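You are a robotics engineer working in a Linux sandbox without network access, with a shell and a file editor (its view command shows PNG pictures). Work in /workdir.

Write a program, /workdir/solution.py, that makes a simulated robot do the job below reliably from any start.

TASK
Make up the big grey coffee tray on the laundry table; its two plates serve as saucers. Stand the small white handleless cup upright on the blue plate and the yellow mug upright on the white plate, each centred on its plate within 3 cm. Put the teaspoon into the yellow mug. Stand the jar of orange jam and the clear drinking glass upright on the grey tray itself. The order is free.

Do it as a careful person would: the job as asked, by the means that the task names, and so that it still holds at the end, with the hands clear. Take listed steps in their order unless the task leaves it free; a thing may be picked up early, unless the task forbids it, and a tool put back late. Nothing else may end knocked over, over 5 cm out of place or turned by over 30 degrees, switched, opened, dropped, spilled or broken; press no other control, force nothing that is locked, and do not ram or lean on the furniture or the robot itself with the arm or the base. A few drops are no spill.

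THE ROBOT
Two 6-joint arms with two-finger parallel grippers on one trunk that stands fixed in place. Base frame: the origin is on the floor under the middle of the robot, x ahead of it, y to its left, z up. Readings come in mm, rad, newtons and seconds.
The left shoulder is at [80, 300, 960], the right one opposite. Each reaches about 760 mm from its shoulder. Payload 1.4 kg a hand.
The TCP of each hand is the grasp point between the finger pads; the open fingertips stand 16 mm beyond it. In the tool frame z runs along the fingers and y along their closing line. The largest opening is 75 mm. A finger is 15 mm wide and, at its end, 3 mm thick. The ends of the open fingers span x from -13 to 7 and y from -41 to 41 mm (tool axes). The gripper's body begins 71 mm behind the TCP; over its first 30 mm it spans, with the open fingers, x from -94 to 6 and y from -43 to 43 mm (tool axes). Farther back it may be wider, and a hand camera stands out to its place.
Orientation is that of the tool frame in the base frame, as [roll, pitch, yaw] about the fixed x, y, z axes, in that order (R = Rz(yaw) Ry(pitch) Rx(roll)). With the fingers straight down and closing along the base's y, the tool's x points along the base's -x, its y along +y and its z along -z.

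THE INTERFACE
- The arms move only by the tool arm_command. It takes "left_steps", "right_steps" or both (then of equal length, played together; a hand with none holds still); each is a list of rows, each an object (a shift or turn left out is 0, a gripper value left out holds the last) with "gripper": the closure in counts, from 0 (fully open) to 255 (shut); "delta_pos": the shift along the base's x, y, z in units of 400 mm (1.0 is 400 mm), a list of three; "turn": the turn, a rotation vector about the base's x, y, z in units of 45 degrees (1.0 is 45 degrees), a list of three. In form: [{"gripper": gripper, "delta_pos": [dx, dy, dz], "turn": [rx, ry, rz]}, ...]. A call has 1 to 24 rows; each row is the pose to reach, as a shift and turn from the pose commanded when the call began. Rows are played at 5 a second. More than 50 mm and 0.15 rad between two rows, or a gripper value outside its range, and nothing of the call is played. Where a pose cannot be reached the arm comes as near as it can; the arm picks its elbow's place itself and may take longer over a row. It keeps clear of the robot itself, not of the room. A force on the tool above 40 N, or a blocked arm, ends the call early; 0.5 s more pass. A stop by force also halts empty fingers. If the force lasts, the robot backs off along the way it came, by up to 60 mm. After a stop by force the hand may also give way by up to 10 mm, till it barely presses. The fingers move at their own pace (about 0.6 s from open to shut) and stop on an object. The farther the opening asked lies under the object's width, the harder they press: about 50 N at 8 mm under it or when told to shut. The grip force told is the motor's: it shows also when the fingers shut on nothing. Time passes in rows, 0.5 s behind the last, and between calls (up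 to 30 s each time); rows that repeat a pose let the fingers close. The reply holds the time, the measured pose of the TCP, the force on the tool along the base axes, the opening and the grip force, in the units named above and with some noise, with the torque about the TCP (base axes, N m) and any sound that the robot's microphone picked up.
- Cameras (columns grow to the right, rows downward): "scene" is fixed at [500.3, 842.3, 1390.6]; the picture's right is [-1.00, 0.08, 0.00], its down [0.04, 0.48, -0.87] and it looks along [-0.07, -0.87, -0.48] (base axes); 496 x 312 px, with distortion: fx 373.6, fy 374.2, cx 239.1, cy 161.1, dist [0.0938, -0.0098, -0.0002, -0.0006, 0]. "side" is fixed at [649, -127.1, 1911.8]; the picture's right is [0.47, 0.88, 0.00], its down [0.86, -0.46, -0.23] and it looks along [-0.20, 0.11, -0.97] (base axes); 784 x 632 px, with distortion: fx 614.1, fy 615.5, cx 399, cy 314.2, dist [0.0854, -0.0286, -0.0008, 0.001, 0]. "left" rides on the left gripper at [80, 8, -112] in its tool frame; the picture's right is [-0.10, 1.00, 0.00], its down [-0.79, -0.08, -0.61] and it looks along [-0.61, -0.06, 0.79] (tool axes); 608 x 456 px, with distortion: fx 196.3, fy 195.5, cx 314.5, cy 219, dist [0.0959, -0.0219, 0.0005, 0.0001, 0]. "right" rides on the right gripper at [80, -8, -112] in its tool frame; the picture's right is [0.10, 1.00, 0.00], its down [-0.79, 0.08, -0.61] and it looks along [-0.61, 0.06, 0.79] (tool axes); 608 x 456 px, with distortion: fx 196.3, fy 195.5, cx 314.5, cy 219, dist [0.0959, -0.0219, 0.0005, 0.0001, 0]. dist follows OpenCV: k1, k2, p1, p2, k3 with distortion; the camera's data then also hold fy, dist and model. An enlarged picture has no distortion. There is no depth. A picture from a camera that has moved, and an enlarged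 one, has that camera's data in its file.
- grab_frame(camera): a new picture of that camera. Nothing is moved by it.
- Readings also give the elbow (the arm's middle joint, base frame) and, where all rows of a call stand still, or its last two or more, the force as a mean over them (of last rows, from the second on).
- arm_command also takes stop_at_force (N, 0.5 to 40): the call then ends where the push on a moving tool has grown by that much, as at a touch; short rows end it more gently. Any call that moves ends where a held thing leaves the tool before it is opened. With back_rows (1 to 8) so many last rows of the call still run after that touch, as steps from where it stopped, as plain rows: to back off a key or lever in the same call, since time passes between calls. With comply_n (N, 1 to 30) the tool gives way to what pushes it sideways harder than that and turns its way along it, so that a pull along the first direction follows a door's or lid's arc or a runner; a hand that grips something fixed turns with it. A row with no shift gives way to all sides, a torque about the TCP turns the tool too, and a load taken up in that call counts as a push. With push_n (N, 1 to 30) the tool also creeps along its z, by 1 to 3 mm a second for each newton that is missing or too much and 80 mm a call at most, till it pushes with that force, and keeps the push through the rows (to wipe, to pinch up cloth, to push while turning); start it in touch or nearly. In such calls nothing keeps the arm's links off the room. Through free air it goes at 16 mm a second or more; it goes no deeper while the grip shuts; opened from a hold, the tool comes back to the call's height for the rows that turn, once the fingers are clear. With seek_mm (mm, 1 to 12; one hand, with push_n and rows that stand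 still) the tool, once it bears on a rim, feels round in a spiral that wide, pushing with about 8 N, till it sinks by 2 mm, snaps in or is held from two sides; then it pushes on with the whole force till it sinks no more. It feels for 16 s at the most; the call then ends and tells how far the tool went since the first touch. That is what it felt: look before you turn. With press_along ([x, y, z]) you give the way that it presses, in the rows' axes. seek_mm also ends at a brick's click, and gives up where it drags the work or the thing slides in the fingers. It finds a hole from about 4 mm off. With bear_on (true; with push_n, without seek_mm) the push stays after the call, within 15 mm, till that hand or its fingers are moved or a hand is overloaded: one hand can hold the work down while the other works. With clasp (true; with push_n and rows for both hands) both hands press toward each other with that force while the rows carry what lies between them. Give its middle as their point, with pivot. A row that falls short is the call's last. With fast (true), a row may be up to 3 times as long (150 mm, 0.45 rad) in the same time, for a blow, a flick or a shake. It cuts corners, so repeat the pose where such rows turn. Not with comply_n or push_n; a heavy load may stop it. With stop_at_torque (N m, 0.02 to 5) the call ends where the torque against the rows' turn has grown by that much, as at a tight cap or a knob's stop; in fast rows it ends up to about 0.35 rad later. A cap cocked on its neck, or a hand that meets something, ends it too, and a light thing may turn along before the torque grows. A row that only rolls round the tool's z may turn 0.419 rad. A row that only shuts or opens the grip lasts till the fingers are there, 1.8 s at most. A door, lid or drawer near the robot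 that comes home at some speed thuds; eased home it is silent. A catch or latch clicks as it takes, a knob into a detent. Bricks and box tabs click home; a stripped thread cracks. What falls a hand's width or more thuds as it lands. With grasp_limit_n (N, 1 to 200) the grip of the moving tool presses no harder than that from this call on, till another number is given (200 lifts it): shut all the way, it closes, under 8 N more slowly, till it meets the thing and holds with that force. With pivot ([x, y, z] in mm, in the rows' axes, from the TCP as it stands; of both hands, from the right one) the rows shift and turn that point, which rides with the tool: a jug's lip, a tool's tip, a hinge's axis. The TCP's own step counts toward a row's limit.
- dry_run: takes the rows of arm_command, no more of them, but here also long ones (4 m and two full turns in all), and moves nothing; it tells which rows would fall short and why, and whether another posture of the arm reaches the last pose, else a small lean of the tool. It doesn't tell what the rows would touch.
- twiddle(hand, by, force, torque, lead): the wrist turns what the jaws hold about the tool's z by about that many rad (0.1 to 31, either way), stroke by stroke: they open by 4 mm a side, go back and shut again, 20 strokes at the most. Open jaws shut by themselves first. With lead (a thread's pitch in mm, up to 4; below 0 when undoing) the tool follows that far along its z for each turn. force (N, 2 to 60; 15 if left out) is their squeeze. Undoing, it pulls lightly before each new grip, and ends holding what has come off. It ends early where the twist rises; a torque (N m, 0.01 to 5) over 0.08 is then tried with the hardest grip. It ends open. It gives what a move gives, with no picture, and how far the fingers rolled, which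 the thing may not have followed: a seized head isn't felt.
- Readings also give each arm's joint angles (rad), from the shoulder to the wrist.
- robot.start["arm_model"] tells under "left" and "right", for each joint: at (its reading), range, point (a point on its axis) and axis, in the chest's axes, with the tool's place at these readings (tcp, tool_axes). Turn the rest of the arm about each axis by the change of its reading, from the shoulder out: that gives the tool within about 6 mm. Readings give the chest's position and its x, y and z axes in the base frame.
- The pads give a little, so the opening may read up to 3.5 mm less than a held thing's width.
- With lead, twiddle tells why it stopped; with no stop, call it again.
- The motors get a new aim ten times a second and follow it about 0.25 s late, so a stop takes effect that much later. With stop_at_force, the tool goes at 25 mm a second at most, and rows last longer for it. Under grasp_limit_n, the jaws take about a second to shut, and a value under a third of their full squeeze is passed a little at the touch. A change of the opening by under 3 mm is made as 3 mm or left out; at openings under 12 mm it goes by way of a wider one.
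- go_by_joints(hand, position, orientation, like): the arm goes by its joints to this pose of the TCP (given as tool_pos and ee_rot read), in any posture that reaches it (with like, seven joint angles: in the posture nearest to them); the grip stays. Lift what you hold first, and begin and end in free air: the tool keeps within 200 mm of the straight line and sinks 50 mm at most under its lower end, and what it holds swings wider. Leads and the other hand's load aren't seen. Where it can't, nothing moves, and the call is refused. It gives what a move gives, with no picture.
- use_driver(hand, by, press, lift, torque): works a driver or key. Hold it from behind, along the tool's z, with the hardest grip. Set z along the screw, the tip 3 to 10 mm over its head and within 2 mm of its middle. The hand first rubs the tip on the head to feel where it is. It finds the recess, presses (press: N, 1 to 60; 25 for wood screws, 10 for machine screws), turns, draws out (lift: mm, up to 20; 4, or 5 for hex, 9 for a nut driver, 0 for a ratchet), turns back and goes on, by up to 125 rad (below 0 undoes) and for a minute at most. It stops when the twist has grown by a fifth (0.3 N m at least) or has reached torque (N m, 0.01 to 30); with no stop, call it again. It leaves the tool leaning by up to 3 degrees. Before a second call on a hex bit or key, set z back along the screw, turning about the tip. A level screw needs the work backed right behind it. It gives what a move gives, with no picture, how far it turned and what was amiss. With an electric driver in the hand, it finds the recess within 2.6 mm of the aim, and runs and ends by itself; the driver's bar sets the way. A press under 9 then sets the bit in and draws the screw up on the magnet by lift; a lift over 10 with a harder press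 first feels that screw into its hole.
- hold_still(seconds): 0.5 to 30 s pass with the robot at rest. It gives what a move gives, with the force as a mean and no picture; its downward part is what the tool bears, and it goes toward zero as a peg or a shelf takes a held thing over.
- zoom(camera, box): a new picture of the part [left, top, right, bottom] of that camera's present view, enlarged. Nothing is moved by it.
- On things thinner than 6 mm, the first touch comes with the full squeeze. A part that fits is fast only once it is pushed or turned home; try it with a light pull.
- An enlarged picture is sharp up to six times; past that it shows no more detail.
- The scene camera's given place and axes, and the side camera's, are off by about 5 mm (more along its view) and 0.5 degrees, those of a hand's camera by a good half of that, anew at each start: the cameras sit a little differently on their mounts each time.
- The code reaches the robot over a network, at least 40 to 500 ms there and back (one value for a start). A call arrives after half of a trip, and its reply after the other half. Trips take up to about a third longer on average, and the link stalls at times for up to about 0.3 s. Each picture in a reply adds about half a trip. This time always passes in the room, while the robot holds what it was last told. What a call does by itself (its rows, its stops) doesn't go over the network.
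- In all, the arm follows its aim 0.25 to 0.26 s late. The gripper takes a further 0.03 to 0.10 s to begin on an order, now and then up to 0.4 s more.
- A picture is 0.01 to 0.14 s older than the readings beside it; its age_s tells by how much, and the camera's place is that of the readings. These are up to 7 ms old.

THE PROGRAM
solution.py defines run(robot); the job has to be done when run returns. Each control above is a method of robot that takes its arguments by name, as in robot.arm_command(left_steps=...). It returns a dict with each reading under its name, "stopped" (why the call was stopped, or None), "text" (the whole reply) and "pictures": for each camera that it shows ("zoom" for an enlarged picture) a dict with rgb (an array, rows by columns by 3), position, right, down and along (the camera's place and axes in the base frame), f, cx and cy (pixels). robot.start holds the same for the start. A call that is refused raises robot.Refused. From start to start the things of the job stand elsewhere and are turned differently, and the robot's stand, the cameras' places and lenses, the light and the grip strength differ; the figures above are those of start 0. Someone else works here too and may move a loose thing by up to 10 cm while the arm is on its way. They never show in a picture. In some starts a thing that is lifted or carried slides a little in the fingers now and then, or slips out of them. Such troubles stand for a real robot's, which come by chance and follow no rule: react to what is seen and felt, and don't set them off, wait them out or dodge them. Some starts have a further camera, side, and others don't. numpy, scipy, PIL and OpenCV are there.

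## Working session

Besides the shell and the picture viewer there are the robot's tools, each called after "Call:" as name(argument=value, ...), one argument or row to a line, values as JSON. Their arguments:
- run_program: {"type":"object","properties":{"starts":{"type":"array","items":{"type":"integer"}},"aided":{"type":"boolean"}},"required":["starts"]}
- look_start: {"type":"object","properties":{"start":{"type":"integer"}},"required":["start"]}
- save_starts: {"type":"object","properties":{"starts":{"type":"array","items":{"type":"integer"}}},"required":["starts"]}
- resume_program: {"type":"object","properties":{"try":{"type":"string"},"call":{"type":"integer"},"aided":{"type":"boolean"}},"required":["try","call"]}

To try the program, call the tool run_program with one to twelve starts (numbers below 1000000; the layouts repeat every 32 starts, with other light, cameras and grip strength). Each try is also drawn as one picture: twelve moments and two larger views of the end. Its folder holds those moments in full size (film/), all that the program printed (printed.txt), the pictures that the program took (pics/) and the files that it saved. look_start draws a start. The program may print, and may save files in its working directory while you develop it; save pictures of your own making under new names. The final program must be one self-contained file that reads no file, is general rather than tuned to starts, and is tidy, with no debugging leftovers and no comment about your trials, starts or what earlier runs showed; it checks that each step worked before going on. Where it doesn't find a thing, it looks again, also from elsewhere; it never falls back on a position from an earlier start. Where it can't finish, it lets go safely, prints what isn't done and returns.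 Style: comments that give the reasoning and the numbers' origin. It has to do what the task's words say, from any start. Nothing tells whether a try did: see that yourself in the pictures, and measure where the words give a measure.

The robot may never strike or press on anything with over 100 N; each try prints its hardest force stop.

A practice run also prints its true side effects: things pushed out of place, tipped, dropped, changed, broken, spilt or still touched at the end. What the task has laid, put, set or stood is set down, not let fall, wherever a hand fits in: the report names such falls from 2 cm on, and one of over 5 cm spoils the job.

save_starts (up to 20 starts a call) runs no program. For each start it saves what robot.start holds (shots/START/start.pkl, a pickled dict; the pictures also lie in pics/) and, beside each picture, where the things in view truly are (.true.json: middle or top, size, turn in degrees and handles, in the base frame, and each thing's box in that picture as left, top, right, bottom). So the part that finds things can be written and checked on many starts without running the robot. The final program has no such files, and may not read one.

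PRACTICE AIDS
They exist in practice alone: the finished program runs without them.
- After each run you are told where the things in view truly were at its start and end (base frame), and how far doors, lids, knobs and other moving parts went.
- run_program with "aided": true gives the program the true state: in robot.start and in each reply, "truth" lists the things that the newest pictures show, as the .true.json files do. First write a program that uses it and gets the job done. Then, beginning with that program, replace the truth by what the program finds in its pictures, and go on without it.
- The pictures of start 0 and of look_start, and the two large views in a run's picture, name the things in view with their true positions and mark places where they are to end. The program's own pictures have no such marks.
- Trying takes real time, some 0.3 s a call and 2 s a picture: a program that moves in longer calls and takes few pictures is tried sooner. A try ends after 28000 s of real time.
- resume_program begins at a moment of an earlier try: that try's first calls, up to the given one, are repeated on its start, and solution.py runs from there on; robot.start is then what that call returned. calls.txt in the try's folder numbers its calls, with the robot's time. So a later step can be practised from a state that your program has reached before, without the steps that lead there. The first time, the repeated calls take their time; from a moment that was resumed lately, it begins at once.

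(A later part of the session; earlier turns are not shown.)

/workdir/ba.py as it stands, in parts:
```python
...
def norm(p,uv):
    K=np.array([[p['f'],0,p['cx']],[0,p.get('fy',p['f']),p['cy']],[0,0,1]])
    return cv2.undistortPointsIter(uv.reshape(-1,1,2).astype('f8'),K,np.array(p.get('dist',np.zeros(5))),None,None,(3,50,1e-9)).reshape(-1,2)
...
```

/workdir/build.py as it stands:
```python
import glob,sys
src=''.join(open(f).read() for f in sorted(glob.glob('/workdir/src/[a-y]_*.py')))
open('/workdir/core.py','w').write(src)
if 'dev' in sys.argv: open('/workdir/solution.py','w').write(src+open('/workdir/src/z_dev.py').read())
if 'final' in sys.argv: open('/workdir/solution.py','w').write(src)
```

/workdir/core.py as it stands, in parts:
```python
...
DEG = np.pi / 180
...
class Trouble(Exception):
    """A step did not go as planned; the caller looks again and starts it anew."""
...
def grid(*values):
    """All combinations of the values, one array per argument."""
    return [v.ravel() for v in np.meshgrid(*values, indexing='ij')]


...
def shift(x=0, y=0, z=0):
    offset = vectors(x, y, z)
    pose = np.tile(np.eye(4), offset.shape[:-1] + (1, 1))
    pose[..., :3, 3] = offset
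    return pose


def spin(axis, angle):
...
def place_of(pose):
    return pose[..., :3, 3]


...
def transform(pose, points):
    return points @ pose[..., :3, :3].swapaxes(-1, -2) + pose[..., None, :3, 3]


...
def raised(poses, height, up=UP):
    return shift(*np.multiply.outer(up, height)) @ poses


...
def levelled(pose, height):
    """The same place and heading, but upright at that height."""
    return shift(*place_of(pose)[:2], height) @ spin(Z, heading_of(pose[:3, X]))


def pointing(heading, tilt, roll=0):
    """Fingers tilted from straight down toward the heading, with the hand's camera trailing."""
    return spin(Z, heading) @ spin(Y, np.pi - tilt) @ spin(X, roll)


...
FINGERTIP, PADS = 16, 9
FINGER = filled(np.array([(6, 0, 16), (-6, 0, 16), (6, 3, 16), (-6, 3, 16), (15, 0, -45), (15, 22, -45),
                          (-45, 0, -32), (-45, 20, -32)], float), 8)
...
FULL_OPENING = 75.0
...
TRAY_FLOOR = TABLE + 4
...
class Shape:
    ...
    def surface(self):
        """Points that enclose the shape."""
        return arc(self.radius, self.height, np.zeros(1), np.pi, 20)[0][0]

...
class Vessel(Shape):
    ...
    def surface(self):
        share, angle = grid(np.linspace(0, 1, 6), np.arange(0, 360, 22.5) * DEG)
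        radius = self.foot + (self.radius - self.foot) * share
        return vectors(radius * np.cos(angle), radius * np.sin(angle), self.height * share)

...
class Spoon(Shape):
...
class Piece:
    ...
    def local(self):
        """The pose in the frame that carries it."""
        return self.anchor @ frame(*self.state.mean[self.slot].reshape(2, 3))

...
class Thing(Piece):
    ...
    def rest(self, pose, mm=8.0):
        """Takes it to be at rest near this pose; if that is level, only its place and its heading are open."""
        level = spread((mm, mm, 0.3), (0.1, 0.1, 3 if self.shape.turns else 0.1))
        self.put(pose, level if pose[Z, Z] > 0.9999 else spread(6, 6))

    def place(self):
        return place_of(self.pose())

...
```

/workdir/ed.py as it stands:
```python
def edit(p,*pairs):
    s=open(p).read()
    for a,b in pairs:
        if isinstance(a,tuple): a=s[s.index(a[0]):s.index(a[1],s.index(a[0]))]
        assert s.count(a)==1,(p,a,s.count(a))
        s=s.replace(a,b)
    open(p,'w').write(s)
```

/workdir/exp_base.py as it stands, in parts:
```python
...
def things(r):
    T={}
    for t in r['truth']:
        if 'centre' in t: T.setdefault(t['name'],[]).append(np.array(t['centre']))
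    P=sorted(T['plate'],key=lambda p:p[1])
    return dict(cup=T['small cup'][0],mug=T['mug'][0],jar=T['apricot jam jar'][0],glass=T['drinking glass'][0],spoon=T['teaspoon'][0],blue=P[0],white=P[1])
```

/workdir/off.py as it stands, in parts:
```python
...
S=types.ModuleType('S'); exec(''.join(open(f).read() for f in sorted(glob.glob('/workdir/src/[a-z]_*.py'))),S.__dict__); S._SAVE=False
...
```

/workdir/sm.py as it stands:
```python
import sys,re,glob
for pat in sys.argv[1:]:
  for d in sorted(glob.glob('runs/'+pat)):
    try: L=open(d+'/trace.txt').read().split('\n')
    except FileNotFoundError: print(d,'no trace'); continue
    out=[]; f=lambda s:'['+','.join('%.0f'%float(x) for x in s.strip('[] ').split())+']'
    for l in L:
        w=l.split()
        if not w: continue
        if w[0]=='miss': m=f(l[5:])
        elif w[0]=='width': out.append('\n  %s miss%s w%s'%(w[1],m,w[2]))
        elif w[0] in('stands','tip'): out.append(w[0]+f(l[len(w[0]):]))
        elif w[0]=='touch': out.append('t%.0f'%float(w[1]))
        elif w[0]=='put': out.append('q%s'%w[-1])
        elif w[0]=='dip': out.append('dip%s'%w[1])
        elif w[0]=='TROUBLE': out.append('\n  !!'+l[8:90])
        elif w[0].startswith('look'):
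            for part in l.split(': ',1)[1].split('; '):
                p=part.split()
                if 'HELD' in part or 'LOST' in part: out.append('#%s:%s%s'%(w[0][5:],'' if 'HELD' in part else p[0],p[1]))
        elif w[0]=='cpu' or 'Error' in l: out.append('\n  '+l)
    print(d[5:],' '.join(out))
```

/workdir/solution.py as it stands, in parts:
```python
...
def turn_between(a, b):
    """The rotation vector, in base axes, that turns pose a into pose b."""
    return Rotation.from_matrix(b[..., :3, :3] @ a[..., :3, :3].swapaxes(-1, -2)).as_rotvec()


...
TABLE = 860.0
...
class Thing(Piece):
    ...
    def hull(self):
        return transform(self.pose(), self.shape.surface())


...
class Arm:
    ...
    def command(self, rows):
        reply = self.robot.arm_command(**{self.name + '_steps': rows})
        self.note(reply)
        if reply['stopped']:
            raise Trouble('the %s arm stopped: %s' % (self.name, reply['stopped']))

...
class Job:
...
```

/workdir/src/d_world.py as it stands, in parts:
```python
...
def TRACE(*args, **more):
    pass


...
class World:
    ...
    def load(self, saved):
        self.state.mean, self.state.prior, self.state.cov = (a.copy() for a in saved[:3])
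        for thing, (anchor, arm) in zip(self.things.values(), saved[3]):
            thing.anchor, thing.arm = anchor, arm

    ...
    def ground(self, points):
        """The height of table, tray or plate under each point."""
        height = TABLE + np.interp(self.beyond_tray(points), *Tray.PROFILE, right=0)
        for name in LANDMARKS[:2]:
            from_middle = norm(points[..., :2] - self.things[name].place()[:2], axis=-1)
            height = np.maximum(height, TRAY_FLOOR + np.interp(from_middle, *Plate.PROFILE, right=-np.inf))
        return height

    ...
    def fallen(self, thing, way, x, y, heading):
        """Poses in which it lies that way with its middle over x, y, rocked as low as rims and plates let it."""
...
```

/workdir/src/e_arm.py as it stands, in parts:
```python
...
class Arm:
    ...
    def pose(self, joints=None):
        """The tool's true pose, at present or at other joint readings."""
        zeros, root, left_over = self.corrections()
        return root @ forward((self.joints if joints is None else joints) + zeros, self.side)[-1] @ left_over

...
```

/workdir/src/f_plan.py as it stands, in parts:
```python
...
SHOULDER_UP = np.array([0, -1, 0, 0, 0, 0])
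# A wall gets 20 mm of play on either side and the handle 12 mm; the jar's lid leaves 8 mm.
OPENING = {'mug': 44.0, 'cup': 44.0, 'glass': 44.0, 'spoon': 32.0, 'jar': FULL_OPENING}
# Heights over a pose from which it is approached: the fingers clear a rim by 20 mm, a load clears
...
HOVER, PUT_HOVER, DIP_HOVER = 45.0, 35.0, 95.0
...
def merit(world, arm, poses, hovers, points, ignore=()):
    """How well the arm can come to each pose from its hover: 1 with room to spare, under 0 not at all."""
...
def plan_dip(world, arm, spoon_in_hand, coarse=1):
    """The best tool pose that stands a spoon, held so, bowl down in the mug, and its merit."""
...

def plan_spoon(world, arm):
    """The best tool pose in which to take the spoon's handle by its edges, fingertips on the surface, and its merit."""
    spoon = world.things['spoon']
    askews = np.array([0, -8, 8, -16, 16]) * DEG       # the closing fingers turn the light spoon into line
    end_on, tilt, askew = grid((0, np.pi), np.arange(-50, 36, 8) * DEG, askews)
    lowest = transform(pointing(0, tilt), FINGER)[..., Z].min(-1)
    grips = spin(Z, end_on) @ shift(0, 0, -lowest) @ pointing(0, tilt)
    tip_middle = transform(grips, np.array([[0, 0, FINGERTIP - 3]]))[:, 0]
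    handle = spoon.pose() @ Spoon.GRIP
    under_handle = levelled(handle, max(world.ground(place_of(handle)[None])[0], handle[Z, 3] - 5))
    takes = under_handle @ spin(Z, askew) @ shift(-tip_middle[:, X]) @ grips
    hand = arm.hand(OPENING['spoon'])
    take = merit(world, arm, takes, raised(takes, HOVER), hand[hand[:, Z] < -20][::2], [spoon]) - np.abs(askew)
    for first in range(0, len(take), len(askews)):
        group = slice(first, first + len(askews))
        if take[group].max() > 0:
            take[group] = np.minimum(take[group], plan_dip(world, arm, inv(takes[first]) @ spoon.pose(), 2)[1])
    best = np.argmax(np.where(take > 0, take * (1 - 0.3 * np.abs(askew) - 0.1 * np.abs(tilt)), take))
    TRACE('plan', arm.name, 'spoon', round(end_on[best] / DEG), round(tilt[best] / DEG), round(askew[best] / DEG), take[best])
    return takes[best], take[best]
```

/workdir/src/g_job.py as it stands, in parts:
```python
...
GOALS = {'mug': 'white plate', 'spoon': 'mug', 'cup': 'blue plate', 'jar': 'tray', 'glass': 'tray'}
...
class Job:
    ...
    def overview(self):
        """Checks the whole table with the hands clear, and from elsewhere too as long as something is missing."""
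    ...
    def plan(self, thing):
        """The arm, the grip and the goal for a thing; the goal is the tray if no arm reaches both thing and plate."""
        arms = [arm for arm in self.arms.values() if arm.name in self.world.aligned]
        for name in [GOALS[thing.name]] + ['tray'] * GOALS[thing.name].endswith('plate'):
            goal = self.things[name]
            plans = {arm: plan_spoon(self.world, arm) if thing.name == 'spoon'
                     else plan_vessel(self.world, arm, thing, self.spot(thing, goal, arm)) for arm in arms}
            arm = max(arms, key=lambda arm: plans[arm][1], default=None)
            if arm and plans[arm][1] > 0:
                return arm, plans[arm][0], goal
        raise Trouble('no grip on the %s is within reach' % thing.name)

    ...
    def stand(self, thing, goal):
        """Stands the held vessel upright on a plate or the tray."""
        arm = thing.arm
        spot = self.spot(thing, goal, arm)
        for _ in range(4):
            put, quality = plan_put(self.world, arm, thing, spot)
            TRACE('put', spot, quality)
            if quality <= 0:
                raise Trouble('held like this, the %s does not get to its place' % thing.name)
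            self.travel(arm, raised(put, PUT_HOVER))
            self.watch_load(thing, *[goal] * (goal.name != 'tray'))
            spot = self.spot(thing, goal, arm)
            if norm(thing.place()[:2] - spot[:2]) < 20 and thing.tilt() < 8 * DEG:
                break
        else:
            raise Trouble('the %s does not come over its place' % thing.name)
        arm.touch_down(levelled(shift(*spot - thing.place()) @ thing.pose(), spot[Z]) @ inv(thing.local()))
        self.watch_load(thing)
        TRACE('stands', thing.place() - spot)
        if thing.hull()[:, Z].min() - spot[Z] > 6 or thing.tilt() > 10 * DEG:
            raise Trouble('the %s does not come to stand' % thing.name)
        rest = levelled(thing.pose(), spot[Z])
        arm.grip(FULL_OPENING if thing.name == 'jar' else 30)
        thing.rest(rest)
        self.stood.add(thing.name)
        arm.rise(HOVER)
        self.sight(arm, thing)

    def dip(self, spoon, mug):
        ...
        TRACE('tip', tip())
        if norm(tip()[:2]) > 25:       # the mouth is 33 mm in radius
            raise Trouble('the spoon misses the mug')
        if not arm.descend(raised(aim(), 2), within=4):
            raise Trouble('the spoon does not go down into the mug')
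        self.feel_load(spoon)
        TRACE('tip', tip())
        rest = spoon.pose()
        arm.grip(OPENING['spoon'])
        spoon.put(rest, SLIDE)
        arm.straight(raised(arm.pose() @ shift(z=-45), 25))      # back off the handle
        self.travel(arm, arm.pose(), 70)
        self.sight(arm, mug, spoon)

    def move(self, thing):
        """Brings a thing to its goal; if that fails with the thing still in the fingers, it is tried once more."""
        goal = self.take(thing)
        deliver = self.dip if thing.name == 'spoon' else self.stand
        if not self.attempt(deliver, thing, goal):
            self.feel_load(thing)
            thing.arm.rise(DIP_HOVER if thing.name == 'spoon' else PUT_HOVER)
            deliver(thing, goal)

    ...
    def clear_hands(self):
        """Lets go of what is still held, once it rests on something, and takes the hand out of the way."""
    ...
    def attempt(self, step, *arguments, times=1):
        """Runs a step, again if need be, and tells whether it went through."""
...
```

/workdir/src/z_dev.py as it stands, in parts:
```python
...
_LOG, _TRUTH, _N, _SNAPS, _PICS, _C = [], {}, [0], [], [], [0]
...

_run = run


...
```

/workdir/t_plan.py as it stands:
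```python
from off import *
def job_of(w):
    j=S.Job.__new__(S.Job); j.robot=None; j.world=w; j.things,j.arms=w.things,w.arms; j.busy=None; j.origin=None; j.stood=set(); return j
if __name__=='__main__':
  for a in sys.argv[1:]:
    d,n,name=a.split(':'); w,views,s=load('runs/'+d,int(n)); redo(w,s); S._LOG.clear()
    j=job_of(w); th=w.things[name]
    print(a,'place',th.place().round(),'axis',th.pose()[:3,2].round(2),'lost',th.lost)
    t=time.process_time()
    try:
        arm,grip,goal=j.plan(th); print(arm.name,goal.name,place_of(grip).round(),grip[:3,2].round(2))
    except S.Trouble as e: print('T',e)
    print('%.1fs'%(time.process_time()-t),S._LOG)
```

View /workdir/runs/018_start4/film.png

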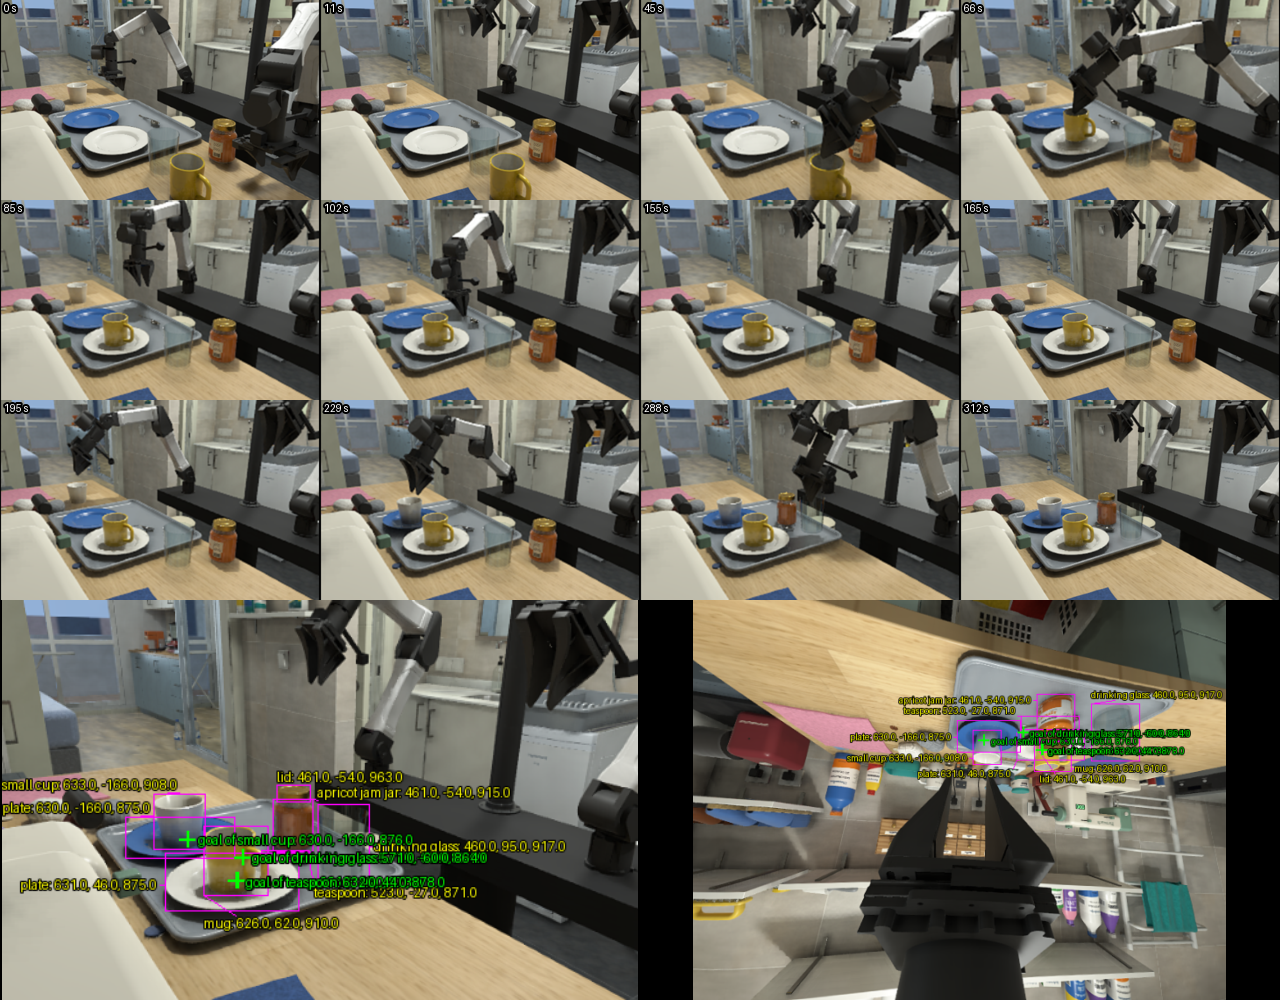

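```bash
cd /workdir && cp -r src bak/src_018 && python3 - <<'EOF'
from ed import edit
s=open('src/f_plan.py').read()
i=s.index('def plan_spoon(')
s=s[:i]+'''def plan_lay(world, arm, grip, spoon_in_hand):
    """The best tool pose, leaning like this grip, that lays the spoon along the tray's front, and its merit.

    There, with its handle toward one of the arms, that arm can take it in a way that suits the mug.
    """
    side, hand = np.array([1, -1]), arm.hand(OPENING['spoon'])
    rests = shift(*world.things['tray'].place()[:2], TRAY_FLOOR) @ shift(-120, 20 * side) @ spin(Z, -side * np.pi / 2)
    poses = rests @ inv(levelled(grip @ spoon_in_hand, transform(grip, FINGER)[:, Z].min())) @ grip
    lay = merit(world, arm, poses, raised(poses, PUT_HOVER), hand[hand[:, Z] < -20][::2], [world.things['spoon']])
    return poses[lay.argmax()], lay.max()


def plan_spoon(world, arm, goal):
    """The best tool pose in which to take the spoon's handle by its edges, fingertips on the surface, and its merit."""
    spoon, hand = world.things['spoon'], arm.hand(OPENING['spoon'])
    askews = np.arange(-40, 41, 8) * DEG       # the closing fingers turn the light spoon into line
    end_on, tilt, askew = grid((0, np.pi), np.arange(-50, 47, 8) * DEG, askews)
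    lowest = transform(pointing(0, tilt), FINGER)[..., Z].min(-1)
    grips = spin(Z, end_on) @ shift(0, 0, -lowest) @ pointing(0, tilt)
    tip_middle = transform(grips, np.array([[0, 0, FINGERTIP - 3]]))[:, 0]
    handle = spoon.pose() @ Spoon.GRIP
    under_handle = levelled(handle, max(world.ground(place_of(handle)[None])[0], handle[Z, 3] - 5))
    takes = under_handle @ spin(Z, askew) @ shift(-tip_middle[:, X]) @ grips
    turned = under_handle @ spin(Z, askew) @ inv(under_handle) @ spoon.pose()
    take = merit(world, arm, takes, raised(takes, HOVER), hand[hand[:, Z] < -20][::2], [spoon])
    for group in np.arange(len(take)).reshape(-1, len(askews)):
        if take[group].max() > 0:
            grip, held = takes[group[0]], inv(takes[group[0]]) @ turned[group[0]]
            onward = plan_dip(world, arm, held, 2) if goal.name == 'mug' else plan_lay(world, arm, grip, held)
            take[group] = np.minimum(take[group], onward[1])
    # Rims are in the way of the fingertips and of the turning spoon.
    low = np.concatenate([transform(takes, hand[hand[:, Z] > 10]), transform(turned, spoon.shape.surface())], 1)
    buried = np.maximum(world.ground(low) - low[..., Z], 0).max(1)
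    score = take * np.exp(-2 * np.abs(askew) - 0.1 * np.abs(tilt) - buried / 6)
    best = np.argmax(np.where(take > 0, score, take))
    TRACE('plan', arm.name, 'spoon', goal.name, round(end_on[best] / DEG), round(tilt[best] / DEG), round(askew[best] / DEG), take[best], buried[best])
    return takes[best], score[best]
'''
open('src/f_plan.py','w').write(s)
edit('src/f_plan.py',
 ("""# A wall gets 20 mm of play on either side and the handle 12 mm; the jar's lid leaves 8 mm.
OPENING = {'mug': 44.0, 'cup': 44.0, 'glass': 44.0, 'spoon': 32.0, 'jar': FULL_OPENING}""",
"""# A wall or the spoon's handle gets some 20 mm of play on either side; the jar's lid leaves 8 mm.
OPENING = {'mug': 44.0, 'cup': 44.0, 'glass': 44.0, 'spoon': 44.0, 'jar': FULL_OPENING}
LETTING_GO = 30.0"""))
edit('src/g_job.py',
 ('''        """The arm, the grip and the goal for a thing; the goal is the tray if no arm reaches both thing and plate."""''',
  '''        """The arm, the grip and the goal for a thing: its own goal or, if no grip suits that, the tray."""'''),
 ("""        for name in [GOALS[thing.name]] + ['tray'] * GOALS[thing.name].endswith('plate'):
            goal = self.things[name]
            plans = {arm: plan_spoon(self.world, arm) if""","""        for goal in (self.things[GOALS[thing.name]], self.things['tray']):
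            plans = {arm: plan_spoon(self.world, arm, goal) if"""),
 ("arm.grip(FULL_OPENING if thing.name == 'jar' else 30)","arm.grip(FULL_OPENING if thing.name == 'jar' else LETTING_GO)"),
 ("""        arm.grip(OPENING['spoon'])
        spoon.put""","""        arm.grip(LETTING_GO)
        spoon.put"""),
 ('''    def move(self, thing):''','''    def lay(self, spoon):
        """Lays the held spoon where it is easy to take."""
        put, quality = plan_lay(self.world, spoon.arm, self.origin[0], spoon.local())
        if quality <= 0:
            raise Trouble('held like this, the spoon does not get onto the tray')
        self.origin = put, TRAY_FLOOR
        self.clear_hands()
        self.overview()

    def move(self, thing):'''),
 ("""        deliver = self.dip if thing.name == 'spoon' else self.stand
        if not self.attempt(deliver, thing, goal):""","""        deliver = self.dip if goal.name == 'mug' else self.stand
        if (thing.name, goal.name) == ('spoon', 'tray'):
            self.lay(thing)
        elif not self.attempt(deliver, thing, goal):"""))
EOF
cat > t_cov.py <<'EOF'
from t_plan import *
rng=np.random.default_rng(0)
for a in sys.argv[1:]:
    d,n=a.split(':'); w,views,s=load('runs/'+d,int(n)); j=job_of(w); sp=w.things['spoon']; tr=w.things['tray'].place()
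    sp.arm=None; sp.lost=False
    res=[]
    for k in range(40):
        while True:
            x,y,h=tr[0]+rng.uniform(-150,40),tr[1]+rng.uniform(-150,150),rng.uniform(0,2*np.pi)
            P=w.fallen(sp,S.Spoon.falls[k%2],np.array([x]),np.array([y]),np.array([h]))[0]
            if norm(S.transform(P,sp.shape.surface())[:,:2]-w.things['mug'].place()[:2],axis=1).min()>40: break
        sp.rest(P); S._LOG.clear(); t=time.process_time()
        try: arm,g,goal=j.plan(sp); r=goal.name; l=[l for l in S._LOG if arm.name in l][-1]
        except S.Trouble: r='none'; l=''
        res.append(r)
        if r!='mug' or '-v' in sys.argv[0]: print('  (%.0f,%.0f) h%.0f f%d'%(x-tr[0],y-tr[1],h/DEG,k%2),r,l,'%.1fs'%(time.process_time()-t))
    print(a,tr.round(),{r:res.count(r) for r in set(res)})
EOF
python3 t_plan.py 018_start4:12:spoon; python3 t_cov.py 018_start4:12 018_start22:8
```

```text
018_start4:12:spoon place [528. -26. 864.] axis [-0.  0.  1.] lost False
right mug [546. -56. 881.] [ 0.02  0.31 -0.95]
0.2s ['plan right spoon mug 180 -18 -40 0.28 16.2', 'plan left spoon mug 180 46 -24 -0.0 11.07']
  (13,-140) h263 f0 tray plan right spoon tray 180 38 -16 0.77 1.27 0.1s
  (-117,109) h195 f1 tray plan right spoon tray 180 30 0 1.0 0.0 0.3s
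  (19,-82) h224 f0 tray plan right spoon tray 180 38 0 0.87 0.03 0.1s
  (1,-81) h19 f0 tray plan right spoon tray 0 22 0 1.0 0.0 0.1s
  (-40,-60) h242 f0 tray plan right spoon tray 180 30 0 0.51 17.51 0.2s
  (-66,136) h180 f1 tray plan left spoon tray 180 38 0 0.87 0.0 0.2s
  (30,-12) h273 f1 tray plan right spoon tray 180 46 -40 0.7 0.0 0.0s
  (27,-116) h262 f0 tray plan right spoon tray 180 38 -24 0.82 5.12 0.1s
  (2,127) h96 f1 tray plan right spoon tray 0 46 -40 0.1 3.89 0.0s
  (-95,26) h199 f0 tray plan right spoon tray 180 22 0 1.0 0.0 0.3s
  (4,18) h104 f1 tray plan right spoon tray 0 38 -40 0.65 0.0 0.1s
018_start4:12 [575. -59. 860.] {'mug': 29, 'tray': 11}
  (32,-39) h199 f1 tray plan left spoon tray 180 46 -40 0.75 4.17 0.0s
  (17,3) h124 f1 tray plan left spoon tray 180 46 16 0.75 0.0 0.0s
  (39,-55) h66 f0 tray plan right spoon tray 0 38 -16 0.74 1.08 0.1s
  (-40,-92) h189 f0 tray plan right spoon tray 180 38 0 0.88 4.19 0.2s
  (36,27) h115 f1 tray plan left spoon tray 180 46 40 0.75 3.85 0.1s
  (-12,-124) h142 f0 tray plan right spoon tray 180 46 0 0.51 5.8 0.2s
  (9,-35) h117 f0 tray plan left spoon tray 180 46 8 0.4 3.17 0.1s
018_start22:8 [575.  43. 860.] {'mug': 33, 'tray': 7}
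```

```bash
cd /workdir && python3 - <<'EOF'
from ed import edit
edit('src/f_plan.py',
 (("    # Rims are in the way of the fingertips","    best = np.argmax(np.where(take > 0, score"),
"""    # Rims in the way of fingertips or turning spoon make a poor grip, only good enough to fetch it out of there.
    low = np.concatenate([transform(takes, hand[hand[:, Z] > 10]), transform(turned, spoon.shape.surface())], 1)
    buried = np.maximum(world.ground(low) - low[..., Z], 0).max(1)
    take = np.minimum(take, 1 - buried / (6 if goal.name == 'mug' else 25))
    score = take * np.exp(-2 * np.abs(askew) - 0.1 * np.abs(tilt))
"""))
s=open('src/z_dev.py').read()
s=s.replace('''_run = run
''','''import os as _os
_DROP = {}      # name -> how many carries of it are to be cut short
_RNG = np.random.default_rng()
_travel = Job.travel


def _travel_with_drop(job, arm, goal, higher=0.0):
    t = job.held()
    if t is None or not _DROP.get(t.name) or norm(place_of(goal - arm.pose())) < 60:
        return _travel(job, arm, goal, higher)
    _DROP[t.name] -= 1
    play = arm.play

    def cut(poses):
        k = int(_RNG.integers(2, len(poses)))
        origin = arm.read
        rows = [{'delta_pos': ((place_of(p) - place_of(origin)) / 400).tolist(), 'turn': (turn_between(origin, p) / (45 * DEG)).tolist()} for p in poses[:k + 2]]
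        if len(rows) > 24:
            play(poses[:k - 20]); origin = poses[k - 21]
            rows = [{'delta_pos': ((place_of(p) - place_of(origin)) / 400).tolist(), 'turn': (turn_between(origin, p) / (45 * DEG)).tolist()} for p in poses[k - 20:k + 2]]
        rows[-3]['gripper'] = int(255 * (1 - min(arm.opening + 9, 75) / 75))
        arm.command(rows)
        _LOG.append('DROP %s row %d/%d at %s low %.0f' % (t.name, k, len(poses), (t.place() - job.things['tray'].place()).round(), t.hull()[:, Z].min() - TABLE))
        arm.grip(0)
        raise Trouble('induced drop')
    arm.play = cut
    try:
        _travel(job, arm, goal, higher)
    finally:
        del arm.play


Job.travel = _travel_with_drop
_run = run
''')
open('src/z_dev.py','w').write(s)
s=open('build.py').read()
s=s.replace("src+open('/workdir/src/z_dev.py').read())","src+open('/workdir/src/z_dev.py').read()+''.join(a+'\\n' for a in sys.argv[2:]))")
open('build.py','w').write(s)
s=open('sm.py').read()
s=s.replace("        elif w[0]=='TROUBLE'","        elif w[0]=='DROP': out.append('\\n  '+l)\n        elif w[0]=='TROUBLE'")
open('sm.py','w').write(s)
EOF
python3 t_plan.py 018_start4:12:spoon; python3 t_cov.py 018_start4:12 018_start22:8 | grep -v "tray plan"; python3 build.py dev "_DROP.update(mug=1,spoon=1,cup=1,jar=1,glass=1)"; tail -3 solution.py; python3 -c "import solution"
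```

```text
018_start4:12:spoon place [528. -26. 864.] axis [-0.  0.  1.] lost False
left tray [542. -46. 880.] [ 0.36 -0.5  -0.79]
0.2s ['plan right spoon mug 180 30 32 -0.0 0.0', 'plan left spoon mug 180 46 -16 -0.0 0.0', 'plan right spoon tray 180 38 32 0.87 0.0', 'plan left spoon tray 180 38 0 0.33 0.0']
018_start4:12 [575. -59. 860.] {'tray': 15, 'mug': 25}
018_start22:8 [575.  43. 860.] {'tray': 8, 'mug': 32}
    start = dict(robot.start); start['pictures'] = {n: {a: b for a, b in p.items() if a != 'rgb'} for n, p in start['pictures'].items()}
    _pk.dump((start, _SNAPS, _PICS), open('snaps.pkl', 'wb'))
_DROP.update(mug=1,spoon=1,cup=1,jar=1,glass=1)
```

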